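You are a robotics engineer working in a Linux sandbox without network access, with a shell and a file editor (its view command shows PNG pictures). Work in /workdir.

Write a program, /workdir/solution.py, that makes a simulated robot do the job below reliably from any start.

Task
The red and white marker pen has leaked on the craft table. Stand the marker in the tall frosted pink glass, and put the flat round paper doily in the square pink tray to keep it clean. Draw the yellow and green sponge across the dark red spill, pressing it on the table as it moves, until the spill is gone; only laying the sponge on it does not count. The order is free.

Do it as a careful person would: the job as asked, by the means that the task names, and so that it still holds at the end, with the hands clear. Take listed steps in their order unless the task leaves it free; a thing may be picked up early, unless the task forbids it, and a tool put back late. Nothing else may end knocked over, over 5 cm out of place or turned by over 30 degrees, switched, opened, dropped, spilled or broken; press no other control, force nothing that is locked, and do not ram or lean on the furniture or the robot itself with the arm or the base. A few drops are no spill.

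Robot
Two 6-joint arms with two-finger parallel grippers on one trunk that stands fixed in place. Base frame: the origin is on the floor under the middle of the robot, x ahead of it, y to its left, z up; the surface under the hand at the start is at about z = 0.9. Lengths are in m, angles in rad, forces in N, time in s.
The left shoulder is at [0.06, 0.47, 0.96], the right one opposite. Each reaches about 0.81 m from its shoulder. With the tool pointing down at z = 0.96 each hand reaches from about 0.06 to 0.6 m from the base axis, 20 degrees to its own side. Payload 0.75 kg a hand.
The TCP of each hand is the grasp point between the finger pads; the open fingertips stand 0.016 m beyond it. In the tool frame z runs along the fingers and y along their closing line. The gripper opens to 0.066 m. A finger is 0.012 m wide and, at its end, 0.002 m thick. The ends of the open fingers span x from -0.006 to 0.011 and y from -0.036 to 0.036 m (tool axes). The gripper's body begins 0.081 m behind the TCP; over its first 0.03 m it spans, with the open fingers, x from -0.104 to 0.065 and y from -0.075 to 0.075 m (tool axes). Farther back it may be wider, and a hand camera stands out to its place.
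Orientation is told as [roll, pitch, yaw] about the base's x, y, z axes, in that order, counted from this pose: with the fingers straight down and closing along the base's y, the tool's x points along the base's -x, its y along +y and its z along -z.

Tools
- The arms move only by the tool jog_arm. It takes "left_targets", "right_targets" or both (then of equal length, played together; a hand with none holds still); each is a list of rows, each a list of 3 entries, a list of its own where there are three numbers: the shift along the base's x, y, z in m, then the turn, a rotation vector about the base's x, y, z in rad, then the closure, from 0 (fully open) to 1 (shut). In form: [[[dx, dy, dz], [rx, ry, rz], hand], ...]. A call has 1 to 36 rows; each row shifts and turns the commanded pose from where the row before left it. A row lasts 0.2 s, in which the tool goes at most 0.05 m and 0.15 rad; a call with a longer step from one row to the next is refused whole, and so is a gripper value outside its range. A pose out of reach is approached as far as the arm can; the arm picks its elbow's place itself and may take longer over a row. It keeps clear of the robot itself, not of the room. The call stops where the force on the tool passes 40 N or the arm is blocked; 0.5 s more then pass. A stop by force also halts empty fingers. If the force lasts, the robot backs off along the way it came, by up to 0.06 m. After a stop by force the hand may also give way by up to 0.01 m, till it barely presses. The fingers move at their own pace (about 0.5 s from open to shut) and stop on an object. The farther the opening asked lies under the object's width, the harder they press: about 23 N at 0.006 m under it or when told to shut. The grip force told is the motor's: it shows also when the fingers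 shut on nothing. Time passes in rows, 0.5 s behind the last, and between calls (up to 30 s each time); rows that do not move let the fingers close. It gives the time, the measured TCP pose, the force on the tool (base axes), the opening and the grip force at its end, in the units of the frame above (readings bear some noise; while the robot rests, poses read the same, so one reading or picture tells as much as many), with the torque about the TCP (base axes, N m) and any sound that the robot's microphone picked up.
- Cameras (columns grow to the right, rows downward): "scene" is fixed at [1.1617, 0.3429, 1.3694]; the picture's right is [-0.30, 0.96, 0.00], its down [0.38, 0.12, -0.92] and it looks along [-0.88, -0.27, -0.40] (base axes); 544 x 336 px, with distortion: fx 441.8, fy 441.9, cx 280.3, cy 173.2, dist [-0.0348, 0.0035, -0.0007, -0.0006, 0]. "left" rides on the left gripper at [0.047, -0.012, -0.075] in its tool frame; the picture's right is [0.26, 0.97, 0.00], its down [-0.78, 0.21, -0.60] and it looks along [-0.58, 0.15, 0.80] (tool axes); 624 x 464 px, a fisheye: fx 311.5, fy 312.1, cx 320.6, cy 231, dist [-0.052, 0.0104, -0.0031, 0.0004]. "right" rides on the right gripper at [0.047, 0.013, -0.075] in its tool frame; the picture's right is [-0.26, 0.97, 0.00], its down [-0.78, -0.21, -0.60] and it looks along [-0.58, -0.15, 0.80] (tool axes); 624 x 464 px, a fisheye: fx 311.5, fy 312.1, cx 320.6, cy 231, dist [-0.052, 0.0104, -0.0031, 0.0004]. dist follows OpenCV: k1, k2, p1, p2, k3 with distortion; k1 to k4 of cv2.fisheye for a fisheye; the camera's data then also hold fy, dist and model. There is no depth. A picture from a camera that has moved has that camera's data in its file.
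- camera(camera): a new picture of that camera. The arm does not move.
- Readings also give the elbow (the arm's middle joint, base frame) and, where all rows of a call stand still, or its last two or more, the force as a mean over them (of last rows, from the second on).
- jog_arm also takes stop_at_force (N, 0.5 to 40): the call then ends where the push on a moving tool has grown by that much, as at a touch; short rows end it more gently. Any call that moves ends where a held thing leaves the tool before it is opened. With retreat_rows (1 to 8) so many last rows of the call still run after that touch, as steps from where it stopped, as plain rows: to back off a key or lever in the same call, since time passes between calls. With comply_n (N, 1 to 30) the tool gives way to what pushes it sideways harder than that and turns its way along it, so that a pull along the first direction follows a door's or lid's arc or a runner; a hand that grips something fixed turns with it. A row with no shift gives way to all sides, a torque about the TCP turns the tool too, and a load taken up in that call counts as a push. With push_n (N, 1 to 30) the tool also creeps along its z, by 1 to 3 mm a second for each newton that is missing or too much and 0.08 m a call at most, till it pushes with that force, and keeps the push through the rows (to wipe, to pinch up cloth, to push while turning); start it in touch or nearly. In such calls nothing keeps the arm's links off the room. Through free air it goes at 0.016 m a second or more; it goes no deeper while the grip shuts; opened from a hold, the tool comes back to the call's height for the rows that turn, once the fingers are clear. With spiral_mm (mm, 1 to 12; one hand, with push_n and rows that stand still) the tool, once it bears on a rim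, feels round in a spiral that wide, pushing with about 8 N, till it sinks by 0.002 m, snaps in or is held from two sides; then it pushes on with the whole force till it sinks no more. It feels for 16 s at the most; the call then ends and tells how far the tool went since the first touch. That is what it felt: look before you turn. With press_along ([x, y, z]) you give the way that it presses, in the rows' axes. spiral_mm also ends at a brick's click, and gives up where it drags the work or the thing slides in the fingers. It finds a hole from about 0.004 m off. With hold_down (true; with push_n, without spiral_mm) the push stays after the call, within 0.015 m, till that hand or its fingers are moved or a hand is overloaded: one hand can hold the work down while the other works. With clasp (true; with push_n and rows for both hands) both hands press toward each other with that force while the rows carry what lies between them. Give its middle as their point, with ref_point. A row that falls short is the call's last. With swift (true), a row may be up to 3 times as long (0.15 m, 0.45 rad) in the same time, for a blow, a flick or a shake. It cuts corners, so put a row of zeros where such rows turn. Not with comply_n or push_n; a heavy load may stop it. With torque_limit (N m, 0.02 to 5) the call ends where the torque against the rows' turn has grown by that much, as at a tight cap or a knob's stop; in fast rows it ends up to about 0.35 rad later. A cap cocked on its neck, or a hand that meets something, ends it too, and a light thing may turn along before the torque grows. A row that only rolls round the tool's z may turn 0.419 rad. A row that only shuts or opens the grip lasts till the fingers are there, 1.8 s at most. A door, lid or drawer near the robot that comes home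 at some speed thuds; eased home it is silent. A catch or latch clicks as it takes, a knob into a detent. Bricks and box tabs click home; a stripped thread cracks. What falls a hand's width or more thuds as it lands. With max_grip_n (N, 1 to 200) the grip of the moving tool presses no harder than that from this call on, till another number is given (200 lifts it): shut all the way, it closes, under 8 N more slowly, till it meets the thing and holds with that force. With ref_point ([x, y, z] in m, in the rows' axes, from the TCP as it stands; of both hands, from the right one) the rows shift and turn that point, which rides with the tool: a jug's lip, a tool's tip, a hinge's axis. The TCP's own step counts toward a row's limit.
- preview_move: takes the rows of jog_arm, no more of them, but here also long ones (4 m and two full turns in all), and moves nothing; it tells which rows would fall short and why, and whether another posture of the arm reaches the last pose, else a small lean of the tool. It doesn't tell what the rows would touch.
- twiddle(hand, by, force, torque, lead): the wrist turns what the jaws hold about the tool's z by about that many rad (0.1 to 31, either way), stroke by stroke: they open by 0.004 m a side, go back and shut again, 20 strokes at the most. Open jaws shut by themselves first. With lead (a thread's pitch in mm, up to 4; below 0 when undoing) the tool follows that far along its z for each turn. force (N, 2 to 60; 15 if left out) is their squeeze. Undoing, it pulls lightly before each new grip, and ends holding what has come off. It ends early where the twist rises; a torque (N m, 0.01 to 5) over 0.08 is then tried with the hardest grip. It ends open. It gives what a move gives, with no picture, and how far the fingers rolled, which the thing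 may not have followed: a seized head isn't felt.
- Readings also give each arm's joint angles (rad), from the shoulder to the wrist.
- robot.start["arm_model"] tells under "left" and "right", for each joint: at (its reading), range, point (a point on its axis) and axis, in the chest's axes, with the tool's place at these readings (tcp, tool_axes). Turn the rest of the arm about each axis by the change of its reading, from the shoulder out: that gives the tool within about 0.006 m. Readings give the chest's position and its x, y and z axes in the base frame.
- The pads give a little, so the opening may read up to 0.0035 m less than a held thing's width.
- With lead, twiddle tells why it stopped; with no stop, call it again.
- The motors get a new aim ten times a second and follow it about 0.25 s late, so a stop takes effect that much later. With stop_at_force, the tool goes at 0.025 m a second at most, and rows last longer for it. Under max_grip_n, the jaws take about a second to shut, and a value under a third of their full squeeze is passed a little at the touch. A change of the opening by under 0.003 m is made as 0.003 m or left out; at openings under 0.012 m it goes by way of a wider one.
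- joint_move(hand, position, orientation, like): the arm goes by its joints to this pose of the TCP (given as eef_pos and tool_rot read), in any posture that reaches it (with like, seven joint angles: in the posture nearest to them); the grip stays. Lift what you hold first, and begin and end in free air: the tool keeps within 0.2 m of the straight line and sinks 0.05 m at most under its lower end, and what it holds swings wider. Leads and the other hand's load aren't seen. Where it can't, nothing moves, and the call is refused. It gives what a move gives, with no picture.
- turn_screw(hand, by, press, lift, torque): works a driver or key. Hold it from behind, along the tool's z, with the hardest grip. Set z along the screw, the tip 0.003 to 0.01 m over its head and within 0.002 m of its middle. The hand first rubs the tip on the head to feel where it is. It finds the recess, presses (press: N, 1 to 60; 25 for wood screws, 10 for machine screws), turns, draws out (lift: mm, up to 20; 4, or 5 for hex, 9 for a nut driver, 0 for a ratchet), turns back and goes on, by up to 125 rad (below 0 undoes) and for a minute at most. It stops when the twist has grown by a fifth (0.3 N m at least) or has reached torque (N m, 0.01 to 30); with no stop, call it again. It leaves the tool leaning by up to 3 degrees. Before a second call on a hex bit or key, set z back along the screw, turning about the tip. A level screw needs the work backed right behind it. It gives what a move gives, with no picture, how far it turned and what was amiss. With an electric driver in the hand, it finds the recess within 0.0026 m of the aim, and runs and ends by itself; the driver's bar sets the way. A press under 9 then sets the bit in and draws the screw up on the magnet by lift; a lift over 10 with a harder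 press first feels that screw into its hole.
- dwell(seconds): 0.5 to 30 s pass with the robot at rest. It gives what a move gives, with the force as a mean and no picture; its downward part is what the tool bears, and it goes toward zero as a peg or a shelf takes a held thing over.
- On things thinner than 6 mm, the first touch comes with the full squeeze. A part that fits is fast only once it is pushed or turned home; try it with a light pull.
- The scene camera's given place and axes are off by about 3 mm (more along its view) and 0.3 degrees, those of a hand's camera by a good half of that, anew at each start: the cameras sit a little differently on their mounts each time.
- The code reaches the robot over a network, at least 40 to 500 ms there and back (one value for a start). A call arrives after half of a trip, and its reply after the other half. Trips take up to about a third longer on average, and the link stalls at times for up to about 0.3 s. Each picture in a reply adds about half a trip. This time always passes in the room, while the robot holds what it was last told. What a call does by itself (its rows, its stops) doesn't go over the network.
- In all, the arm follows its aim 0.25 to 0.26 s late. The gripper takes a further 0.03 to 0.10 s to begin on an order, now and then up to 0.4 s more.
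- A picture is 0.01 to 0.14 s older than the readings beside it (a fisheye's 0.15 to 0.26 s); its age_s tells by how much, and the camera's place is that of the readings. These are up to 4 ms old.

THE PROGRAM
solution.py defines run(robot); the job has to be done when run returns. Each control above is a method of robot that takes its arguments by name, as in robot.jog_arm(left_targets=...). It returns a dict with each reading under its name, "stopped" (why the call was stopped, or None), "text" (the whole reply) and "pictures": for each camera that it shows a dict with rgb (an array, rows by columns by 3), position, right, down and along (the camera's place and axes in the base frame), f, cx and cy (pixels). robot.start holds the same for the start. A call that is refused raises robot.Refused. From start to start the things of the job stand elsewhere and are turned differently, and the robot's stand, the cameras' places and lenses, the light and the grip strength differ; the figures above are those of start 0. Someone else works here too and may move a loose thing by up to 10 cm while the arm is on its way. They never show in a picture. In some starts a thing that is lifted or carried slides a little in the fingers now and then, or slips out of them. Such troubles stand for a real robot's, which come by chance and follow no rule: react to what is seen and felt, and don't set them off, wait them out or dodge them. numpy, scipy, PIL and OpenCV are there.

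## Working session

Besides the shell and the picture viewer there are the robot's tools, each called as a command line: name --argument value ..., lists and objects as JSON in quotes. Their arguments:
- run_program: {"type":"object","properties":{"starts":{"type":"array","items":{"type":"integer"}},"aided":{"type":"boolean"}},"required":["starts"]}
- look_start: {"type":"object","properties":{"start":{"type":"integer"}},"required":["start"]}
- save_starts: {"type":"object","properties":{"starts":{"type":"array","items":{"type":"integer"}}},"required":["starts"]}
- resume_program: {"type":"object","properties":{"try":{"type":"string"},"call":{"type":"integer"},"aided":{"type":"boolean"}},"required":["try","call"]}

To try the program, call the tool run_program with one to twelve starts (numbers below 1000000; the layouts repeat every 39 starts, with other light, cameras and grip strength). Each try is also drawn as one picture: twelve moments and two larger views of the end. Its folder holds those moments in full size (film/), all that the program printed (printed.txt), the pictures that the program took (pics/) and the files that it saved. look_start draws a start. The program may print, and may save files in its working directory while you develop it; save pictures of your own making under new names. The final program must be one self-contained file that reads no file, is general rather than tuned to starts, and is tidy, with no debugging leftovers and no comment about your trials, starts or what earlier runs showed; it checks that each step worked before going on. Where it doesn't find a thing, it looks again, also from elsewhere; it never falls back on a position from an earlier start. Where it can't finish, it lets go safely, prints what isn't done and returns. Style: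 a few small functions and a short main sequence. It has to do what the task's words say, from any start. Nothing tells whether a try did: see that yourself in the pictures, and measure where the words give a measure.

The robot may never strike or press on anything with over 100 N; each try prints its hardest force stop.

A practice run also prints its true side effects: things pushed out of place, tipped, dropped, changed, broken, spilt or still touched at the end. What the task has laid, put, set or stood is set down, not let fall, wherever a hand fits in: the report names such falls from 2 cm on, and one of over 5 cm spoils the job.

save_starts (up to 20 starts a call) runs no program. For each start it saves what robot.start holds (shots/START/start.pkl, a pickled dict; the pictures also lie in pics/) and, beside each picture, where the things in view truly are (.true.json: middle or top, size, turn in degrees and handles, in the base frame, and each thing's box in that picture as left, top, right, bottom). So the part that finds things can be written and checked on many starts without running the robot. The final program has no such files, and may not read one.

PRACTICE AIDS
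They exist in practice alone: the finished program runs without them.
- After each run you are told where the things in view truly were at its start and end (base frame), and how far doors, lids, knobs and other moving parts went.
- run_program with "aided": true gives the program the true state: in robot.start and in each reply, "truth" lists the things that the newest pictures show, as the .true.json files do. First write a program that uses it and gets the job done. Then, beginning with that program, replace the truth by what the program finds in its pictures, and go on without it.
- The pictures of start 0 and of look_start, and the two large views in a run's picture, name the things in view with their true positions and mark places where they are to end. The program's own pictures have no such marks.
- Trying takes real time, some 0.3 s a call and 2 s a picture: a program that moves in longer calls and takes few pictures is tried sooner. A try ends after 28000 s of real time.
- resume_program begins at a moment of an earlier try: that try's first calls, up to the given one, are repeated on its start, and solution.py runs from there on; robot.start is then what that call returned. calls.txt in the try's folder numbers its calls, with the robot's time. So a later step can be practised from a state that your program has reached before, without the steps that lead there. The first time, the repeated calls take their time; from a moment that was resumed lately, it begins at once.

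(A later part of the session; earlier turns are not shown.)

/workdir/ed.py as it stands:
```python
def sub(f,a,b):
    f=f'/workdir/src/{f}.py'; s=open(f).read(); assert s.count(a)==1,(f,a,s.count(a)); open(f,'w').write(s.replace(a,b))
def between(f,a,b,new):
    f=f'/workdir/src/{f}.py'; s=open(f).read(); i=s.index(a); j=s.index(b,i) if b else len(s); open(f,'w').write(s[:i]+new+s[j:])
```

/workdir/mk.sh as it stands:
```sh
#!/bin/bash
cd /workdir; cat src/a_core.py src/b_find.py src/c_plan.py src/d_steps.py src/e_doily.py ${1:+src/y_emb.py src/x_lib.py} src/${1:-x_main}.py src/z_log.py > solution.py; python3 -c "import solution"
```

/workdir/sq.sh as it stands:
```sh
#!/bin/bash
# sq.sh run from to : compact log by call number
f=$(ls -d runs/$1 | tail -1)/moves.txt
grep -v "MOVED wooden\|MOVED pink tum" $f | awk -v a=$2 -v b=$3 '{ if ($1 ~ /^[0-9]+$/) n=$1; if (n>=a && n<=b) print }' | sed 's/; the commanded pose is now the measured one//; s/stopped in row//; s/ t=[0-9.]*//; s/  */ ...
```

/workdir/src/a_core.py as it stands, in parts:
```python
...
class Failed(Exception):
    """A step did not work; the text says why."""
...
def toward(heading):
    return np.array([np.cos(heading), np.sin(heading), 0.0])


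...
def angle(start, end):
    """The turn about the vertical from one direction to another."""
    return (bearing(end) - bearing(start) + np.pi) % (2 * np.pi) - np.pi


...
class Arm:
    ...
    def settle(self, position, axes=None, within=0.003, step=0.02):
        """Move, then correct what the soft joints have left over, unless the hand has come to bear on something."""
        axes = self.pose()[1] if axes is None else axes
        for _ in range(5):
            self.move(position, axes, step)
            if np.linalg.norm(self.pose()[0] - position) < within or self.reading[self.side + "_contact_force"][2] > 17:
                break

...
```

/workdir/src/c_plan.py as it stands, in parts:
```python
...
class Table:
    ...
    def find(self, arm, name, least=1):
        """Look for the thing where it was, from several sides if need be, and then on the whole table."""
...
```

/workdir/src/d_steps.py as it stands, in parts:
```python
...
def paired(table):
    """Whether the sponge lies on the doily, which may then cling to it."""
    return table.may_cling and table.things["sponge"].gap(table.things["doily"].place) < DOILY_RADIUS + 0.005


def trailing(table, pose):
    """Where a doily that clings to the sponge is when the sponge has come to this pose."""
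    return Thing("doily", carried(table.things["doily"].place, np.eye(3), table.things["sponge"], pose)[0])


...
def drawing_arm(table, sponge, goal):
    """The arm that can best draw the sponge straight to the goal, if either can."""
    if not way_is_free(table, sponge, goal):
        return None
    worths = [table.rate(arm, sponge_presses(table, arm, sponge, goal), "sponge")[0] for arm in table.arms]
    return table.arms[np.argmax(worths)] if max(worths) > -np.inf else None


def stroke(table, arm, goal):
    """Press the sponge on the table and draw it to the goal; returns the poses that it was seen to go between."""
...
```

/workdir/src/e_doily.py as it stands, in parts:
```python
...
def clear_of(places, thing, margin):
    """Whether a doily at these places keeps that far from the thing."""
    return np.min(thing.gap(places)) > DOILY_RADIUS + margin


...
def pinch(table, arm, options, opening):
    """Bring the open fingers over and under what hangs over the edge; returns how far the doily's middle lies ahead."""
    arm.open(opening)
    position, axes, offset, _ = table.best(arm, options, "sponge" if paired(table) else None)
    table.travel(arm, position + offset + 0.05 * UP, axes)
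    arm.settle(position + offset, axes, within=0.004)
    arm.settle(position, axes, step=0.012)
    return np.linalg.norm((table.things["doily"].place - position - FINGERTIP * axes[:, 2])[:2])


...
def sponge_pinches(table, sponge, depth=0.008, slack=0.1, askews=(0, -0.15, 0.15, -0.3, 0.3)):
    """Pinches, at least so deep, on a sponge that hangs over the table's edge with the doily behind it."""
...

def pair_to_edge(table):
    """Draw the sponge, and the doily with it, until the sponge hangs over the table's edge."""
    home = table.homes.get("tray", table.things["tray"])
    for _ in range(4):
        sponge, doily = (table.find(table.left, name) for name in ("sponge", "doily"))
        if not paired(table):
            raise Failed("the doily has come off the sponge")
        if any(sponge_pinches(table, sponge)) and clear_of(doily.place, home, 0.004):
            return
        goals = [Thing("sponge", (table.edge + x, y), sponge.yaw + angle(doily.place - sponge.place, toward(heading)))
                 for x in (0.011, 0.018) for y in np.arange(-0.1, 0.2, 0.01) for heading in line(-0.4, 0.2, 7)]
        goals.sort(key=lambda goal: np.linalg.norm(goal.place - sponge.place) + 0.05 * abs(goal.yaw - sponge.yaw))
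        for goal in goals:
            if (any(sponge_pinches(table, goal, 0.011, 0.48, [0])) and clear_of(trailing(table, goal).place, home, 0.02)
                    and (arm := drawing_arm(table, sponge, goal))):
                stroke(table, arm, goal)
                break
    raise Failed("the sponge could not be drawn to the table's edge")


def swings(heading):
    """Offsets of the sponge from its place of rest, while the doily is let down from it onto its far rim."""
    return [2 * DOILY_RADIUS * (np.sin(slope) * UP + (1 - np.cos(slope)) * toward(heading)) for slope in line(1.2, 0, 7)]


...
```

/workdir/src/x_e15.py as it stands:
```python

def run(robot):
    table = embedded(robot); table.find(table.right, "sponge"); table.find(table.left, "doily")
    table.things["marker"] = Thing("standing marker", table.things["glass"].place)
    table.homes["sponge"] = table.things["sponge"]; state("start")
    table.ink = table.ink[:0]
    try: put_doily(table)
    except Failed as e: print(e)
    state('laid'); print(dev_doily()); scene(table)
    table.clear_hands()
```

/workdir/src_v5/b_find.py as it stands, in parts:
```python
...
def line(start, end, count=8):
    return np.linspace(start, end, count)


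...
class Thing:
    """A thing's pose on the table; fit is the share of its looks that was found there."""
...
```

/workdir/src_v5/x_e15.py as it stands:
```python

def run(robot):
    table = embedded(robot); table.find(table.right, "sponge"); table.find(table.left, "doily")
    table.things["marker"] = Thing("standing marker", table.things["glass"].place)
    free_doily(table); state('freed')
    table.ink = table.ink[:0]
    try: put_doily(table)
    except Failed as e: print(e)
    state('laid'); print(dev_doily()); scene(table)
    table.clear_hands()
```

```bash
cd /workdir; python3 - <<'E'
from ed import *
between('e_doily','def pair_to_edge','def swings','''def edge_stroke(table, sponge, home):
    """The arm and the goal of the next stroke toward the edge; a large turn is made short of it."""
    inward = trailing(table, sponge).place - sponge.place
    goals = [Thing("sponge", (table.edge + x, y), sponge.yaw + angle(inward, toward(heading)))
             for x in (0.011, 0.018) for y in np.arange(-0.1, 0.2, 0.01) for heading in line(-0.4, 0.2, 7)]
    goals.sort(key=lambda goal: np.linalg.norm(goal.place - sponge.place) + 0.05 * abs(goal.yaw - sponge.yaw))
    for goal in goals:
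        if any(sponge_pinches(table, goal, 0.011, 0.48, [0])) and clear_of(trailing(table, goal).place, home, 0.02):
            for short in (0.04, 0) if abs(goal.yaw - sponge.yaw) > 0.4 else (0,):
                stop = Thing("sponge", goal.place + (short, 0, 0), goal.yaw)
                if arm := drawing_arm(table, sponge, stop):
                    return arm, stop
    raise Failed("there is no way to draw the sponge to the table's edge")


def pair_to_edge(table):
    """Draw the sponge, and the doily with it, until the sponge hangs over the table's edge."""
    home = table.homes.get("tray", table.things["tray"])
    for _ in range(6):
        sponge, doily = (table.find(table.left, name) for name in ("sponge", "doily"))
        if not paired(table):
            raise Failed("the doily has come off the sponge")
        if any(sponge_pinches(table, sponge)) and clear_of(doily.place, home, 0.004):
            return
        stroke(table, *edge_stroke(table, sponge, home))
    raise Failed("the sponge does not follow the fingers")


''')
sub('e_doily','''    arm.settle(position + offset, axes, within=0.004)
    arm.settle(position, axes, step=0.012)
''','''    for share in (1, 0.7, 0.4, 0):
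        arm.settle(position + share * offset, axes, within=0.004 if share else 0.003)
''')
E
sed -i 's/^    table.homes\["sponge"\] = table.things\["sponge"\]; state("start")/    free_doily(table); state("freed")/' src/x_e15.py; ./mk.sh x_e15;  L=3,8,34,35,37,38 python3 mock.py 0 | cut -c1-220
```

```text
 3  calls 229 y[]  tray[0.12 0.05]  r[ 0.3  -0.09] W r[ 0.47 -0.12]  r[ 0.4  -0.17]  r[ 0.5  -0.15]  r[ 0.41 -0.23]  r[ 0.3  -0.09] D r[ 0.29 -0.08]  r[ 0.25 -0.08]  tray[-0.12 -0.05]  | limit 0.2 glass 0.091
 8  calls 216 y[]  r[ 0.33 -0.06] W r[ 0.52 -0.09]  r[ 0.45 -0.18]  r[ 0.6  -0.09]  r[ 0.46 -0.13]  r[ 0.34 -0.06] D r[ 0.33 -0.06]  r[ 0.29 -0.06]  | limit 0.15 glass 0.061
34  calls 209 y[]  r[ 0.33 -0.09] W r[ 0.51 -0.14]  r[ 0.58 -0.12]  r[ 0.42 -0.2 ]  r[ 0.6  -0.17]  r[ 0.34 -0.09] D r[ 0.33 -0.01]  r[ 0.29 -0.01]  | limit 0.13 glass 0.109
35  calls 238 y[]  tray[0.02 0.06]  r[ 0.28 -0.06] W r[ 0.47 -0.1 ]  r[ 0.38 -0.21]  r[ 0.52 -0.07]  r[ 0.28 -0.06] D r[ 0.29 -0.06]  r[ 0.25 -0.06]  tray[-0.02 -0.06]  | limit 0.2 glass 0.036
37  calls 182 y[]  r[ 0.28 -0.07] W r[ 0.5  -0.09]  r[ 0.38 -0.19]  r[ 0.28 -0.07] D r[ 0.29 -0.06]  r[ 0.25 -0.06]  | limit 0.2 glass 0.063
38  calls 209 y[]  l[ 0.32 -0.06] W r[ 0.51 -0.1 ]  r[ 0.6  -0.07]  r[ 0.46 -0.13]  r[ 0.55 -0.13]  r[ 0.34 -0.06] D r[ 0.34 -0.04]  r[ 0.3  -0.04]  | limit 0.1 glass 0.063
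```

run_program --starts '[74,76,3,35,8,34]' --aided true

```text
start 74: the program ran to its end; ended at 203 s after 174 calls; force stops 0; side effects: none; picture: runs/042_start74/film.png
truly, at the start (base frame, m): marker pen middle [0.423, -0.233, 0.909], turned -161.0 degrees; pink tumbler top [0.309, -0.39, 0.909], turned 31.0 degrees; flat paper doily middle [0.38, 0.05, 0.9], its own corners [[0.429, 0.119, 0.9], [0.311, 0.099, 0.9], [0.331, -0.02, 0.9], [0.45, 0.001, 0.9]], 100% lying open; doily tray middle [0.382, 0.235, 0.911], turned 142.0 degrees; sponge middle [0.281, -0.027, 0.916]; frosted glass middle [0.309, -0.39, 0.958], turned 31.0 degrees
truly, at the end (base frame, m): marker pen middle [0.423, -0.233, 0.909], turned -161.0 degrees; pink tumbler top [0.309, -0.39, 0.909], turned 31.0 degrees; flat paper doily middle [0.369, -0.042, 0.9], its own corners [[0.446, -0.008, 0.9], [0.335, 0.036, 0.9], [0.291, -0.076, 0.9], [0.402, -0.12, 0.9]], 100% lying open; doily tray middle [0.436, 0.193, 0.911], turned 142.0 degrees; sponge middle [0.244, -0.045, 0.916]; frosted glass middle [0.309, -0.39, 0.958], turned 31.0 degrees; hanging ribbon middle [0.582, -0.457, 0.921], its own corners [[0.481, -0.392, 0.9], [0.504, -0.362, 0.9], [0.532, -0.497, 0.9], [0.496, -0.488, 0.9]], 54% lying open
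The doily clings to the sponge: the two are moved together, and the sponge stays on the tray's rim
freed sp [ 0.276 -0.067  0.916] 70 do [0.378 0.006 0.9  ] 0.902 gap -0.012
the tray did not stay where it was set
laid sp [ 0.244 -0.045  0.916] 26 do [ 0.369 -0.042  0.9  ] 0.902 gap -0.012
[-0.067 -0.235  0.   ] top 0.902 open 1.0 z [0.9, 0.9, 0.9, 0.9]

start 76: the program ran to its end; ended at 187 s after 152 calls; force stops 0; side effects: none; picture: runs/042_start76/film.png
truly, at the start (base frame, m): marker pen middle [0.322, -0.267, 0.909], turned -24.0 degrees; pink tumbler top [0.283, -0.372, 0.909], turned -28.0 degrees; flat paper doily middle [0.38, 0.05, 0.9], its own corners [[0.429, 0.119, 0.9], [0.311, 0.099, 0.9], [0.331, -0.02, 0.902], [0.45, 0.001, 0.9]], 100% lying open; doily tray middle [0.379, 0.35, 0.911], turned -79.0 degrees; sponge middle [0.31, -0.053, 0.916]; frosted glass middle [0.283, -0.372, 0.958], turned -28.0 degrees; hanging ribbon middle [0.582, -0.457, 0.921], its own corners [[0.48, -0.392, 0.9], [0.504, -0.362, 0.9], [0.532, -0.497, 0.9], [0.495, -0.488, 0.9]], 54% lying open; doily wreath middle [0.706, -0.592, 0.958], turned 180.0 degrees
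truly, at the end (base frame, m): marker pen middle [0.322, -0.267, 0.909], turned -24.0 degrees; pink tumbler top [0.283, -0.372, 0.909], turned -28.0 degrees; flat paper doily middle [0.344, 0.307, 0.917], its own corners [[0.387, 0.376, 0.904], [0.273, 0.351, 0.926], [0.319, 0.258, 0.955], [0.414, 0.262, 0.92]], 94% lying open; doily tray middle [0.379, 0.35, 0.911], turned -79.0 degrees; sponge middle [0.302, 0.219, 0.941]; frosted glass middle [0.283, -0.372, 0.958], turned -28.0 degrees; hanging ribbon middle [0.582, -0.457, 0.921], its own corners [[0.48, -0.392, 0.9], [0.504, -0.362, 0.9], [0.532, -0.497, 0.9], [0.495, -0.488, 0.9]], 54% lying open
The doily clings to the sponge: the two are moved together, and the sponge stays on the tray's rim
freed sp [ 0.274 -0.07   0.916] 60 do [0.344 0.034 0.9  ] 0.902 gap -0.005
the doily does not lie in the tray
laid sp [0.302 0.219 0.941] 68 do [0.344 0.307 0.917] 0.955 gap -0.033
[-0.035 -0.043  0.017] top 0.955 open 0.94 z [0.904, 0.926, 0.955, 0.92]

start 3: the program ran to its end; ended at 252 s after 206 calls; force stops 0; side effects: none; picture: runs/042_start3/film.png
truly, at the start (base frame, m): marker pen middle [0.342, -0.314, 0.909], turned -150.0 degrees; pink tumbler top [0.427, -0.43, 0.909], turned 78.0 degrees; flat paper doily middle [0.38, -0.001, 0.9], its own corners [[0.428, 0.069, 0.9], [0.31, 0.048, 0.9], [0.331, -0.07, 0.904], [0.449, -0.049, 0.9]], 100% lying open; doily tray middle [0.424, 0.119, 0.911], turned -145.0 degrees; sponge middle [0.337, -0.089, 0.917]; frosted glass middle [0.427, -0.43, 0.958], turned 78.0 degrees; hanging ribbon middle [0.582, -0.507, 0.921], its own corners [[0.48, -0.442, 0.9], [0.504, -0.412, 0.9], [0.532, -0.547, 0.9], [0.495, -0.538, 0.9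]], 54% lying open
truly, at the end (base frame, m): marker pen middle [0.342, -0.314, 0.909], turned -150.0 degrees; pink tumbler top [0.427, -0.43, 0.909], turned 78.0 degrees; flat paper doily middle [0.423, 0.125, 0.906], its own corners [[0.504, 0.1, 0.904], [0.449, 0.206, 0.904], [0.345, 0.151, 0.919], [0.398, 0.044, 0.905]], 100% lying open; doily tray middle [0.423, 0.122, 0.911], turned -145.0 degrees; sponge middle [0.333, 0.14, 0.935]; frosted glass middle [0.427, -0.43, 0.958], turned 78.0 degrees; hanging ribbon middle [0.582, -0.507, 0.921], its own corners [[0.48, -0.442, 0.9], [0.504, -0.412, 0.9], [0.532, -0.547, 0.9], [0.495, -0.538, 0.9]], 54% lying open
The doily clings to the sponge: the two are moved together, and the sponge stays on the tray's rim
freed sp [ 0.294 -0.088  0.917] 95 do [0.332 0.002 0.901] 0.905 gap -0.039
laid sp [0.333 0.14  0.935] 19 do [0.423 0.125 0.906] 0.919 gap -0.046
[0.    0.003 0.006] top 0.919 open 1.0 z [0.904, 0.904, 0.919, 0.905]

start 35: the program ran to its end; ended at 338 s after 250 calls; force stops 0; side effects: none; picture: runs/042_start35/film.png
truly, at the start (base frame, m): marker pen middle [0.423, -0.233, 0.909], turned -161.0 degrees; pink tumbler top [0.309, -0.39, 0.909], turned 31.0 degrees; flat paper doily middle [0.38, 0.05, 0.9], its own corners [[0.429, 0.119, 0.9], [0.311, 0.099, 0.9], [0.331, -0.02, 0.9], [0.45, 0.001, 0.9]], 100% lying open; doily tray middle [0.382, 0.235, 0.911], turned 142.0 degrees; sponge middle [0.281, -0.027, 0.916]; frosted glass middle [0.309, -0.39, 0.958], turned 31.0 degrees; hanging ribbon middle [0.582, -0.457, 0.921], its own corners [[0.481, -0.392, 0.9], [0.504, -0.362, 0.9], [0.532, -0.497, 0.9], [0.496, -0.488, 0.9]], 54% lying open
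truly, at the end (base frame, m): marker pen middle [0.423, -0.233, 0.909], turned -161.0 degrees; pink tumbler top [0.309, -0.39, 0.909], turned 31.0 degrees; flat paper doily middle [0.379, 0.223, 0.905], its own corners [[0.458, 0.254, 0.904], [0.348, 0.303, 0.905], [0.3, 0.193, 0.909], [0.41, 0.144, 0.904]], 100% lying open; doily tray middle [0.383, 0.234, 0.911], turned 142.0 degrees; sponge middle [0.267, 0.22, 0.944]; frosted glass middle [0.309, -0.39, 0.958], turned 31.0 degrees; hanging ribbon middle [0.582, -0.457, 0.921], its own corners [[0.481, -0.392, 0.9], [0.504, -0.362, 0.9], [0.532, -0.497, 0.9], [0.496, -0.488, 0.9]], 54% lying open
The doily clings to the sponge: the two are moved together, and the sponge stays on the tray's rim
freed sp [ 0.279 -0.067  0.916] 72 do [0.379 0.008 0.9  ] 0.902 gap -0.012
laid sp [0.267 0.22  0.944] 28 do [0.379 0.223 0.905] 0.914 gap -0.025
[-0.004 -0.011  0.005] top 0.914 open 1.0 z [0.904, 0.905, 0.909, 0.904]

start 8: the program ran to its end; ended at 205 s after 153 calls; force stops 0; side effects: none; picture: runs/042_start8/film.png
truly, at the start (base frame, m): marker pen middle [0.442, -0.29, 0.909], turned -137.0 degrees; pink tumbler top [0.326, -0.346, 0.909], turned 173.0 degrees; flat paper doily middle [0.43, 0.05, 0.9], its own corners [[0.479, 0.119, 0.9], [0.36, 0.099, 0.9], [0.381, -0.02, 0.902], [0.5, 0.001, 0.9]], 100% lying open; doily tray middle [0.483, 0.241, 0.911], turned 61.0 degrees; sponge middle [0.348, -0.031, 0.916]; frosted glass middle [0.326, -0.346, 0.958], turned 173.0 degrees
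truly, at the end (base frame, m): marker pen middle [0.442, -0.29, 0.909], turned -137.0 degrees; pink tumbler top [0.326, -0.346, 0.909], turned 173.0 degrees; flat paper doily middle [0.481, 0.233, 0.905], its own corners [[0.557, 0.27, 0.904], [0.444, 0.309, 0.905], [0.407, 0.197, 0.917], [0.518, 0.156, 0.904]], 100% lying open; doily tray middle [0.483, 0.241, 0.911], turned 61.0 degrees; sponge middle [0.382, 0.21, 0.944]; frosted glass middle [0.326, -0.346, 0.958], turned 173.0 degrees
The doily clings to the sponge: the two are moved together, and the sponge stays on the tray's rim
freed sp [ 0.331 -0.07   0.916] 170 do [0.41  0.015 0.9  ] 0.902 gap -0.014
laid sp [0.382 0.21  0.944] 130 do [0.481 0.233 0.905] 0.917 gap -0.024
[-0.002 -0.008  0.005] top 0.917 open 1.0 z [0.904, 0.905, 0.917, 0.904]

start 34: the program ran to its end; ended at 195 s after 147 calls; force stops 0; side effects: none; picture: runs/042_start34/film.png
truly, at the start (base frame, m): marker pen middle [0.394, -0.342, 0.909], turned 31.0 degrees; pink tumbler top [0.485, -0.51, 0.909], turned -46.0 degrees; flat paper doily middle [0.43, 0.0, 0.9], its own corners [[0.479, 0.069, 0.9], [0.361, 0.049, 0.9], [0.381, -0.07, 0.902], [0.5, -0.049, 0.9]], 100% lying open; doily tray middle [0.54, 0.19, 0.911], turned -92.0 degrees; sponge middle [0.34, -0.059, 0.916]; frosted glass middle [0.485, -0.51, 0.958], turned -46.0 degrees; hanging ribbon middle [0.632, -0.507, 0.921], its own corners [[0.53, -0.442, 0.9], [0.554, -0.412, 0.9], [0.582, -0.547, 0.9], [0.545, -0.538, 0.9]], 54% lying open
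truly, at the end (base frame, m): marker pen middle [0.394, -0.342, 0.909], turned 31.0 degrees; pink tumbler top [0.485, -0.51, 0.909], turned -46.0 degrees; flat paper doily middle [0.543, 0.185, 0.905], its own corners [[0.618, 0.146, 0.904], [0.582, 0.261, 0.906], [0.469, 0.223, 0.911], [0.504, 0.11, 0.904]], 100% lying open; doily tray middle [0.54, 0.19, 0.911], turned -92.0 degrees; sponge middle [0.48, 0.256, 0.939]; frosted glass middle [0.485, -0.51, 0.958], turned -46.0 degrees
The doily clings to the sponge: the two are moved together, and the sponge stays on the tray's rim
freed sp [ 0.322 -0.095  0.916] 137 do [ 0.413 -0.037  0.9  ] 0.903 gap -0.011
laid sp [0.48  0.256 0.939] 53 do [0.543 0.185 0.905] 0.915 gap -0.022
[ 0.003 -0.005  0.005] top 0.915 open 1.0 z [0.904, 0.906, 0.911, 0.904]
```

```bash
cd /workdir; echo == 76; ./sq.sh 042_start76 0 400 . 140 | grep -v "camera" | tail -52 | head -44; echo == 74;  ./sq.sh 042_start74 0 400 . 130 | grep -v "camera" | tail -32 | head -29
```

```text
== 76
124 l 2 [0.2077 -0.0412 0.9201] [0.97 -0.06 -0.25] F [-1.5 -9.6 -6.8] w 0.0659 0.1 
125 l 4 [0.2079 -0.0418 0.9212] [0.97 -0.06 -0.25] F [-1.4 -3.0 0.4] w 0.0138 11.6 
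 # MOVED flat paper doily [0.371 -0.052 0.9] [0.31 -0.062 1.015] 
126 l 10 [0.2072 -0.0536 1.1173] [0.97 -0.06 -0.25] F [1.8 5.3 -8.1] w 0.0138 11.7 
 # best 0.94 [0.3014 0.2329 0.9714] [0.4 0.61 -0.68]
 # MOVED flat paper doily [0.31 -0.062 1.015] [0.308 -0.062 1.055] 
127 l 1 [0.207 -0.0533 1.1581] [0.97 -0.06 -0.25] F [1.1 10.9 -8.5] w 0.0138 11.0 
 # MOVED flat paper doily [0.308 -0.062 1.055] [0.414 0.386 1.059] 
128 l 11 [0.3674 0.3239 1.1963] [0.41 0.62 -0.67] F [9.3 -9.6 6.6] w 0.0138 11.7 
129 l 2 [0.3679 0.3253 1.1959] [0.4 0.62 -0.67] F [8.4 -9.1 5.7] w 0.0138 11.2 
 # fit tray 1 0 fit 0.38 [0.378 0.35 ] 11 true [0.379 0.35 0.911] -79.0 0
 # fit tray 1 0.05 fit 0.38 [0.378 0.35 ] 11 true [0.379 0.35 0.911] -79.0 0
 # MOVED flat paper doily [0.411 0.382 1.057] [0.4 0.384 0.992] 
131 l 6 [0.3584 0.3261 1.1312] [0.4 0.61 -0.68] F [10.7 -12.0 7.6] w 0.0138 11.5 
 # lower true [0.377 0.35 1.109] [0.021 0.034 0.092] top 1.076 open 0.19 z [0.908 0.993 1.076 0.992]
 # MOVED flat paper doily [0.4 0.384 0.992] [0.385 0.352 0.982] 
132 l 3 [0.3425 0.2995 1.1216] [0.42 0.59 -0.69] F [3.4 -1.9 5.7] w 0.0138 11.6 
 # MOVED flat paper doily [0.385 0.352 0.982] [0.382 0.347 0.976] 
133 l 1 [0.3437 0.2971 1.1146] [0.41 0.61 -0.68] F [-0.1 -0.5 5.2] w 0.0138 11.2 
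 # lower true [0.362 0.321 1.093] [0.003 -0.003 0.076] top 1.059 open 0.25 z [0.904 0.975 1.059 0.975]
 # MOVED flat paper doily [0.382 0.347 0.976] [0.371 0.333 0.958] 
134 l 3 [0.3306 0.2772 1.0931] [0.4 0.61 -0.68] F [1.8 -2.1 5.1] w 0.0138 11.5 
 # lower true [0.349 0.301 1.071] [-0.008 -0.017 0.058] top 1.038 open 0.41 z [0.904 0.955 1.038 0.952]
 # MOVED flat paper doily [0.371 0.333 0.958] [0.363 0.322 0.939] 
135 l 3 [0.3172 0.2583 1.0675] [0.4 0.61 -0.68] F [1.3 -3.9 6.8] w 0.0138 11.3 
 # lower true [0.336 0.283 1.046] [-0.016 -0.028 0.039] top 1.012 open 0.58 z [0.904 0.932 1.012 0.928]
 # MOVED flat paper doily [0.363 0.322 0.939] [0.358 0.314 0.924] 
136 l 3 [0.3089 0.2451 1.0379] [0.4 0.61 -0.68] F [2.6 -4.4 7.0] w 0.0138 11.9 
 # lower true [0.327 0.269 1.016] [-0.021 -0.036 0.024] top 0.983 open 0.77 z [0.904 0.915 0.983 0.922]
 # MOVED flat paper doily [0.358 0.314 0.924] [0.355 0.31 0.915] 
137 l 3 [0.3027 0.2357 1.0045] [0.41 0.61 -0.68] F [1.6 -4.5 6.5] w 0.0138 11.0 
 # lower true [0.322 0.26 0.983] [-0.024 -0.04 0.015] top 0.95 open 0.87 z [0.904 0.918 0.95 0.922]
138 l 3 [0.3018 0.2317 0.9725] [0.41 0.61 -0.68] F [2.5 -4.3 7.4] w 0.0138 11.8 
 # lower true [0.323 0.258 0.958] [-0.031 -0.041 0.016] top 0.948 open 0.83 z [0.907 0.934 0.933 0.92]
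 # MOVED sponge [0.323 0.258 0.958] [0.316 0.244 0.964] 
139 l 4 [0.302 0.2317 0.9724] [0.41 0.61 -0.68] F [-0.8 -1.7 0.6] w 0.0659 0.1 
 # open true [0.316 0.244 0.964] [-0.033 -0.042 0.015] top 0.95 open 0.86 z [0.904 0.927 0.947 0.919]
 # MOVED sponge [0.316 0.244 0.964] [0.308 0.233 0.957] 
140 l 6 [0.2826 0.204 0.9918] [0.4 0.62 -0.68] F [-5.8 15.2 -3.1] w 0.0659 0.1 
 # back true [0.308 0.233 0.957] [-0.034 -0.042 0.016] top 0.952 open 0.88 z [0.904 0.927 0.952 0.919]
 # MOVED sponge [0.308 0.233 0.957] [0.302 0.219 0.941] 
141 l 5 [0.2837 0.1974 1.0807] [0.4 0.64 -0.66] F [0.1 3.9 -9.6] w 0.0659 0.1 
142 l 9 [0.4068 0.3435 1.0985] [-0.2 0.06 -0.98] F [-11.0 4.0 -8.5] w 0.0659 0.1 
143 l 2 [0.4082 0.3433 1.0987] [-0.2 0.05 -0.98] F [-4.6 1.6 -3.8] w 0.0659 0.1 
== 74
145 l 4 [0.4222 0.2912 1.1044] [-0.1 0.05 -0.99] F [19.0 -8.8 10.6] w 0.0346 0.1 
 # best 1.35 [0.3599 0.2135 0.924 ] [0. -0. -1.]
146 l 3 [0.3596 0.213 1.0834] [0. -0. -1.] F [16.0 -12.2 7.1] w 0.0346 0.1 
147 l 3 [0.3572 0.2161 0.9994] [0.01 -0.01 -1. ] F [6.5 -6.8 4.4] w 0.0346 0.1 
148 l 2 [0.357 0.2163 0.9985] [0.01 -0.01 -1. ] F [6.7 -7.9 4.3] w 0.0346 0.0 
 # fit tray 1 0 fit 0.55 [0.409 0.295] -39 true [0.406 0.297 0.911] 142.0 0
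 # fit tray 1 0.05 fit 0.55 [0.409 0.295] -39 true [0.406 0.297 0.911] 142.0 0
 # MOVED doily tray [0.406 0.297 0.911] [0.453 0.25 0.911] 142.0 142.0
150 l 3 [0.358 0.215 0.9577] [0.02 -0.01 -1. ] F [0.8 -0.4 6.4] w 0.0346 0.1 
151 l 1 [0.3582 0.2156 0.9447] [-0.01 0.01 -1. ] F [-9.4 9.2 -1.5] w 0.0346 0.0 
152 l 1 [0.3599 0.2134 0.947 ] [-0. 0. -1.] F [-8.3 7.2 -1.8] w 0.0346 0.2 
153 l 1 [0.36 0.2133 0.9471] [-0. 0. -1.] F [-3.6 3.1 -0.1] w 0.0346 0.1 
154 l 3 [0.3616 0.211 0.9314] [0.01 -0.01 -1. ] F [0.9 -0.1 7.4] w 0.0346 0.1 
155 l 1 [0.3597 0.2125 0.9235] [0. -0. -1.] F [2.3 -0.4 6.7] w 0.0346 0.0 
156 l 4 [0.3599 0.2125 0.923 ] [0.01 0. -1. ] F [4.9 -4.1 11.8] w 0.0035 32.9 
157 l 2 [0.3574 0.2144 0.9255] [-0.01 0.02 -1. ] F [-2.8 2.6 -6.2] w 0.0034 32.8 
158 l 2 [0.359 0.2132 0.9317] [-0.01 0.02 -1. ] F [-1.8 0.0 -8.2] w 0.003 32.8 
159 l 1 [0.3598 0.2131 0.9377] [-0. 0.01 -1. ] F [3.5 -3.3 -4.5] w 0.0027 33.7 
160 l 5 [0.3379 0.1484 0.9506] [0.04 -0.02 -1. ] F [-9.4 13.1 -3.5] w 0.0022 32.7 
161 l 1 [0.337 0.1478 0.9398] [0.02 -0. -1. ] F [-5.4 6.6 2.3] w 0.0026 32.8 
162 l 2 [0.3374 0.1491 0.9245] [0.01 0. -1. ] F [0.7 -2.3 7.4] w 0.0034 33.6 
163 l 4 [0.3371 0.1491 0.9241] [0.01 0. -1. ] F [-0.4 -0.4 -0.6] w 0.0354 0.0 
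164 l 4 [0.3368 0.1523 0.9685] [-0.03 0.04 -1. ] F [1.8 0.0 -8.1] w 0.0354 0.0 
165 l 4 [0.3362 0.1518 0.9689] [-0.03 0.03 -1. ] F [-1.6 0.6 -0.5] w 0.0659 0.0 
166 l 4 [0.3387 0.1512 1.1123] [-0. 0.01 -1. ] F [-11.0 14.5 -10.1] w 0.0659 0.2 
167 l 3 [0.3946 0.2232 1.1081] [-0.08 0.05 -1. ] F [-17.0 12.1 -12.5] w 0.0659 0.0 
168 l 2 [0.3948 0.2235 1.1081] [-0.08 0.05 -1. ] F [-16.2 10.6 -11.7] w 0.0659 0.0 
 # fit tray 1 0.13 fit 0.82 [0.439 0.192] -38 true [0.436 0.193 0.911] 142.0 0
171 l 4 [0.395 0.2234 1.1083] [-0.08 0.05 -1. ] F [-13.4 9.7 -10.1] w 0.0659 0.1 
```

View /workdir/runs/042_start76/film.png

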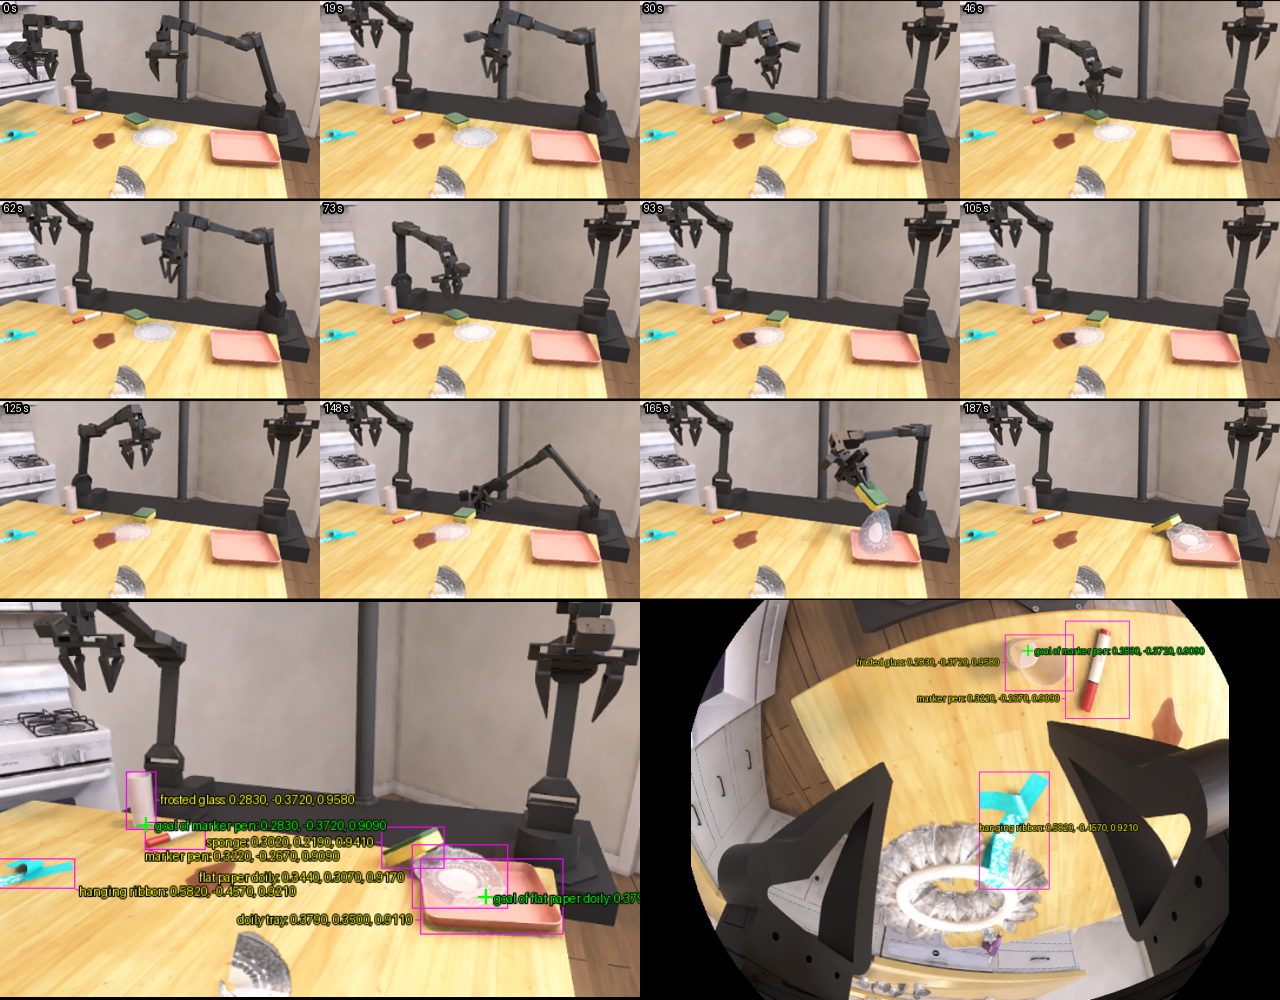

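```bash
cd /workdir; python3 - <<'E'
from ed import *
sub('e_doily','line(1.2, 0, 7)','line(1.5, 0, 8)')
E
./mk.sh x_e15;  L=3,8,34,35,37,38 python3 mock.py 0 | cut -c1-220 | sed 's/.*D r/D r/'
```

```text
D r[ 0.29 -0.08]  r[ 0.25 -0.08]  tray[-0.12 -0.05]  | limit 0.2 glass 0.091
D r[ 0.33 -0.06]  r[ 0.29 -0.06]  | limit 0.15 glass 0.061
D r[ 0.33 -0.01]  r[ 0.29 -0.01]  FAIL put_doily: the left hand has no way to get there  FAIL tidy_up: th
D r[ 0.29 -0.06]  r[ 0.25 -0.06]  tray[-0.02 -0.06]  | limit 0.2 glass 0.036
D r[ 0.29 -0.06]  r[ 0.25 -0.06]  | limit 0.2 glass 0.063
D r[ 0.34 -0.04]  r[ 0.3  -0.04]  | limit 0.1 glass 0.063
```

run_program --starts '[76,3,73,38]' --aided true

```text
start 76: the program ran to its end; ended at 188 s after 150 calls; force stops 0; side effects: none; picture: runs/043_start76/film.png
truly, at the start (base frame, m): marker pen middle [0.322, -0.267, 0.909], turned -24.0 degrees; pink tumbler top [0.283, -0.372, 0.909], turned -28.0 degrees; flat paper doily middle [0.38, 0.05, 0.9], its own corners [[0.429, 0.119, 0.9], [0.311, 0.099, 0.9], [0.331, -0.02, 0.902], [0.45, 0.001, 0.9]], 100% lying open; doily tray middle [0.379, 0.35, 0.911], turned -79.0 degrees; sponge middle [0.31, -0.053, 0.916]; frosted glass middle [0.283, -0.372, 0.958], turned -28.0 degrees; hanging ribbon middle [0.582, -0.457, 0.921], its own corners [[0.48, -0.392, 0.9], [0.504, -0.362, 0.9], [0.532, -0.497, 0.9], [0.495, -0.488, 0.9]], 54% lying open; doily wreath middle [0.706, -0.592, 0.958], turned 180.0 degrees
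truly, at the end (base frame, m): marker pen middle [0.322, -0.267, 0.909], turned -24.0 degrees; pink tumbler top [0.283, -0.372, 0.909], turned -28.0 degrees; flat paper doily middle [0.37, 0.329, 0.907], its own corners [[0.419, 0.398, 0.904], [0.301, 0.378, 0.905], [0.323, 0.266, 0.926], [0.438, 0.28, 0.908]], 100% lying open; doily tray middle [0.379, 0.35, 0.911], turned -79.0 degrees; sponge middle [0.3, 0.232, 0.938]; frosted glass middle [0.283, -0.372, 0.958], turned -28.0 degrees; hanging ribbon middle [0.582, -0.457, 0.921], its own corners [[0.48, -0.392, 0.9], [0.504, -0.362, 0.9], [0.532, -0.497, 0.9], [0.495, -0.488, 0.9]], 54% lying open
The doily clings to the sponge: the two are moved together, and the sponge stays on the tray's rim
freed sp [ 0.276 -0.069  0.916] 61 do [0.344 0.035 0.9  ] 0.902 gap -0.006
laid sp [0.3   0.232 0.938] 57 do [0.37  0.329 0.907] 0.926 gap -0.011
[-0.009 -0.021  0.007] top 0.926 open 1.0 z [0.904, 0.905, 0.926, 0.908]

start 3: the program ran to its end; ended at 256 s after 209 calls; force stops 0; side effects: none; picture: runs/043_start3/film.png
truly, at the start (base frame, m): marker pen middle [0.342, -0.314, 0.909], turned -150.0 degrees; pink tumbler top [0.427, -0.43, 0.909], turned 78.0 degrees; flat paper doily middle [0.38, -0.001, 0.9], its own corners [[0.428, 0.069, 0.9], [0.31, 0.048, 0.9], [0.331, -0.07, 0.904], [0.449, -0.049, 0.9]], 100% lying open; doily tray middle [0.424, 0.119, 0.911], turned -145.0 degrees; sponge middle [0.337, -0.089, 0.917]; frosted glass middle [0.427, -0.43, 0.958], turned 78.0 degrees; hanging ribbon middle [0.582, -0.507, 0.921], its own corners [[0.48, -0.442, 0.9], [0.504, -0.412, 0.9], [0.532, -0.547, 0.9], [0.495, -0.538, 0.9]], 54% lying open
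truly, at the end (base frame, m): marker pen middle [0.342, -0.314, 0.909], turned -150.0 degrees; pink tumbler top [0.427, -0.43, 0.909], turned 78.0 degrees; flat paper doily middle [0.424, 0.123, 0.906], its own corners [[0.504, 0.096, 0.904], [0.451, 0.203, 0.905], [0.346, 0.15, 0.918], [0.397, 0.042, 0.905]], 100% lying open; doily tray middle [0.423, 0.121, 0.911], turned -146.0 degrees; sponge middle [0.333, 0.139, 0.935]; frosted glass middle [0.427, -0.43, 0.958], turned 78.0 degrees; hanging ribbon middle [0.582, -0.507, 0.921], its own corners [[0.48, -0.442, 0.9], [0.504, -0.412, 0.9], [0.532, -0.547, 0.9], [0.495, -0.538, 0.9]], 54% lying open
The doily clings to the sponge: the two are moved together, and the sponge stays on the tray's rim
freed sp [ 0.293 -0.086  0.917] 91 do [0.339 0.001 0.901] 0.905 gap -0.039
laid sp [0.333 0.139 0.935] 18 do [0.424 0.123 0.906] 0.918 gap -0.045
[0.001 0.002 0.006] top 0.918 open 1.0 z [0.904, 0.905, 0.918, 0.905]

start 73: the program ran to its end; ended at 234 s after 153 calls; force stops 0; side effects: none; picture: runs/043_start73/film.png
truly, at the start (base frame, m): marker pen middle [0.394, -0.342, 0.909], turned 31.0 degrees; pink tumbler top [0.485, -0.51, 0.909], turned -46.0 degrees; flat paper doily middle [0.43, 0.0, 0.9], its own corners [[0.479, 0.069, 0.9], [0.361, 0.049, 0.9], [0.381, -0.07, 0.902], [0.5, -0.049, 0.9]], 100% lying open; doily tray middle [0.54, 0.19, 0.911], turned -92.0 degrees; sponge middle [0.34, -0.059, 0.916]; frosted glass middle [0.485, -0.51, 0.958], turned -46.0 degrees
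truly, at the end (base frame, m): marker pen middle [0.394, -0.342, 0.909], turned 31.0 degrees; pink tumbler top [0.485, -0.51, 0.909], turned -46.0 degrees; flat paper doily middle [0.54, 0.186, 0.906], its own corners [[0.616, 0.149, 0.904], [0.577, 0.263, 0.906], [0.465, 0.222, 0.917], [0.503, 0.11, 0.904]], 100% lying open; doily tray middle [0.54, 0.19, 0.911], turned -92.0 degrees; sponge middle [0.472, 0.259, 0.94]; frosted glass middle [0.485, -0.51, 0.958], turned -46.0 degrees
The doily clings to the sponge: the two are moved together, and the sponge stays on the tray's rim
freed sp [ 0.321 -0.1    0.916] 138 do [ 0.412 -0.041  0.9  ] 0.903 gap -0.010
laid sp [0.472 0.259 0.94 ] 57 do [0.54  0.186 0.906] 0.919 gap -0.018
[ 0.    -0.004  0.006] top 0.919 open 1.0 z [0.904, 0.906, 0.917, 0.904]

start 38: the program ran to its end; ended at 185 s after 146 calls; force stops 0; side effects: none; picture: runs/043_start38/film.png
truly, at the start (base frame, m): marker pen middle [0.433, -0.238, 0.909], turned 143.0 degrees; pink tumbler top [0.546, -0.304, 0.909], turned -143.0 degrees; flat paper doily middle [0.43, 0.05, 0.9], its own corners [[0.479, 0.119, 0.9], [0.361, 0.099, 0.9], [0.381, -0.02, 0.901], [0.5, 0.001, 0.9]], 100% lying open; doily tray middle [0.492, 0.306, 0.911], turned -129.0 degrees; sponge middle [0.323, -0.006, 0.916]; frosted glass middle [0.546, -0.304, 0.958], turned -143.0 degrees
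truly, at the end (base frame, m): marker pen middle [0.433, -0.238, 0.909], turned 143.0 degrees; pink tumbler top [0.546, -0.304, 0.909], turned -143.0 degrees; flat paper doily middle [0.459, 0.303, 0.914], its own corners [[0.531, 0.345, 0.904], [0.417, 0.374, 0.924], [0.397, 0.263, 0.945], [0.5, 0.229, 0.905]], 99% lying open; doily tray middle [0.492, 0.306, 0.911], turned -129.0 degrees; sponge middle [0.35, 0.297, 0.939]; frosted glass middle [0.546, -0.304, 0.958], turned -143.0 degrees
The doily clings to the sponge: the two are moved together, and the sponge stays on the tray's rim
freed sp [ 0.32  -0.059  0.916] 20 do [ 0.427 -0.004  0.9  ] 0.903 gap -0.011
laid sp [0.35  0.297 0.939] 178 do [0.459 0.303 0.914] 0.95 gap -0.021
[-0.033 -0.003  0.014] top 0.95 open 0.99 z [0.904, 0.924, 0.945, 0.905]
```

```bash
cd /workdir; for s in 38 76 73; do echo == $s; ./sq.sh 043_start$s 0 400 'lower|open t|back t|laid' 140 ; done;  ./sq.sh 043_start38 0 400 ' l .* w 0.0(1|6)' 140 | tail -16 | head -11
```

```text
== 38
 # lower true [0.551 0.312 1.117] [0.098 0.007 0.105] top 1.088 open 0.18 z [0.929 1.042 1.08 0.968]
 # lower true [0.513 0.308 1.117] [0.065 0.004 0.106] top 1.088 open 0.24 z [0.931 1.043 1.081 0.969]
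 # lower true [0.477 0.305 1.102] [0.024 0.001 0.091] top 1.073 open 0.16 z [0.915 1.028 1.066 0.953]
 # lower true [0.448 0.303 1.08] [-0.006 -0.001 0.07 ] top 1.051 open 0.32 z [0.908 1.007 1.043 0.931]
 # lower true [0.422 0.3 1.055] [-0.019 -0.003 0.051] top 1.026 open 0.53 z [0.905 0.982 1.019 0.914]
 # lower true [0.405 0.299 1.021] [-0.023 -0.003 0.028] top 0.993 open 0.73 z [0.904 0.951 0.985 0.904]
 # lower true [0.394 0.296 0.989] [-0.029 -0.004 0.014] top 0.961 open 0.86 z [0.904 0.925 0.954 0.904]
 # lower true [0.395 0.296 0.961] [-0.029 -0.006 0.015] top 0.947 open 0.85 z [0.913 0.938 0.942 0.904]
 # open true [0.388 0.294 0.963] [-0.028 -0.003 0.015] top 0.96 open 0.86 z [0.904 0.925 0.956 0.904]
 # back true [0.36 0.293 0.955] [-0.032 -0.004 0.012] top 0.951 open 0.95 z [0.904 0.924 0.946 0.904]
 # laid laid doily [-0.033 -0.003 0.014] top 0.95 open 0.99 z [0.904 0.924 0.945 0.905] fit 0.37 [0.455 0.308] 0 
== 76
 # lower true [0.404 0.389 1.122] [0.049 0.071 0.104] top 1.088 open 0.17 z [0.92 1.003 1.088 1.005]
 # lower true [0.386 0.358 1.114] [0.03 0.039 0.096] top 1.08 open 0.14 z [0.912 0.996 1.08 0.997]
 # lower true [0.368 0.329 1.098] [0.012 0.014 0.081] top 1.064 open 0.28 z [0.904 0.983 1.064 0.979]
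 # lower true [0.353 0.301 1.081] [0.008 -0.002 0.07 ] top 1.048 open 0.53 z [0.904 0.966 1.048 0.969]
 # lower true [0.338 0.286 1.052] [0. -0.006 0.048] top 1.018 open 0.71 z [0.904 0.946 1.018 0.941]
 # lower true [0.327 0.269 1.019] [-0.006 -0.014 0.027] top 0.986 open 0.86 z [0.904 0.922 0.986 0.913]
 # lower true [0.321 0.258 0.986] [-0.008 -0.019 0.011] top 0.952 open 0.96 z [0.904 0.905 0.952 0.905]
 # lower true [0.32 0.259 0.957] [-0.008 -0.02 0.009] top 0.935 open 0.98 z [0.904 0.91 0.935 0.911]
 # open true [0.317 0.255 0.956] [-0.008 -0.019 0.008] top 0.939 open 0.98 z [0.904 0.905 0.939 0.906]
 # back true [0.3 0.231 0.938] [-0.009 -0.021 0.007] top 0.926 open 1.0 z [0.904 0.905 0.926 0.908]
 # laid laid doily [-0.009 -0.021 0.007] top 0.926 open 1.0 z [0.904 0.905 0.926 0.908] fit 0.31 [0.371 0.332] 0 
== 73
 # lower true [0.586 0.137 1.118] [0.075 -0.088 0.117] top 1.096 open 0.42 z [0.941 1.04 1.093 0.992]
 # lower true [0.557 0.16 1.115] [0.047 -0.066 0.114] top 1.092 open 0.43 z [0.938 1.037 1.09 0.989]
 # lower true [0.536 0.191 1.102] [0.025 -0.034 0.101] top 1.079 open 0.41 z [0.924 1.023 1.077 0.976]
 # lower true [0.516 0.211 1.079] [0.008 -0.017 0.079] top 1.056 open 0.48 z [0.906 1.002 1.054 0.953]
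 # lower true [0.502 0.229 1.053] [0.009 -0.012 0.065] top 1.03 open 0.73 z [0.906 0.985 1.026 0.94]
 # lower true [0.488 0.242 1.02] [0.005 -0.01 0.048] top 0.996 open 0.9 z [0.906 0.964 0.993 0.924]
 # lower true [0.479 0.253 0.989] [-0.003 -0.001 0.024] top 0.966 open 0.98 z [0.904 0.936 0.962 0.908]
 # lower true [0.476 0.253 0.95] [0. -0.007 0.007] top 0.926 open 1.0 z [0.904 0.91 0.922 0.904]
 # open true [0.472 0.259 0.94] [0. -0.004 0.006] top 0.919 open 1.0 z [0.904 0.906 0.917 0.904]
 # back true [0.472 0.259 0.94] [0. -0.004 0.006] top 0.919 open 1.0 z [0.904 0.906 0.917 0.904]
 # laid laid doily [0. -0.004 0.006] top 0.919 open 1.0 z [0.904 0.906 0.917 0.904] fit 0.53 [0.54 0.188] 0 
128 l 4 [0.3864 0.2997 1.0755] [0.73 0.09 -0.68] F [9.6 -9.9 4.1] w 0.0148 9.4 
129 l 4 [0.3693 0.2987 1.0423] [0.73 0.08 -0.68] F [8.1 -10.8 2.0] w 0.0148 9.2 
130 l 4 [0.3572 0.2974 1.0152] [0.74 0.07 -0.67] F [1.3 -2.2 7.3] w 0.0148 9.4 
131 l 1 [0.3573 0.2961 1.0092] [0.73 0.07 -0.68] F [-1.7 -2.6 7.5] w 0.0148 9.5 
132 l 4 [0.356 0.2955 0.9724] [0.73 0.09 -0.68] F [1.3 -0.9 6.9] w 0.0148 9.1 
133 l 4 [0.3555 0.2958 0.9713] [0.72 0.09 -0.68] F [-2.9 3.5 -2.0] w 0.0659 0.0 
134 l 6 [0.3208 0.2904 0.9875] [0.72 0.09 -0.69] F [8.6 -10.5 -1.5] w 0.0659 0.1 
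135 l 6 [0.3189 0.2899 1.0821] [0.72 0.1 -0.69] F [1.2 -0.2 -8.5] w 0.0659 0.0 
136 l 13 [0.4821 0.3147 1.1021] [0.01 0.02 -1. ] F [-19.0 7.4 -13.2] w 0.0659 0.1 
137 l 2 [0.4827 0.3143 1.102 ] [0.01 0.02 -1. ] F [-20.3 7.6 -12.7] w 0.0659 0.0 
139 l 7 [0.462 0.2938 1.1122] [0.07 0.06 -1. ] F [13.8 -7.1 4.1] w 0.0659 0.1 
```

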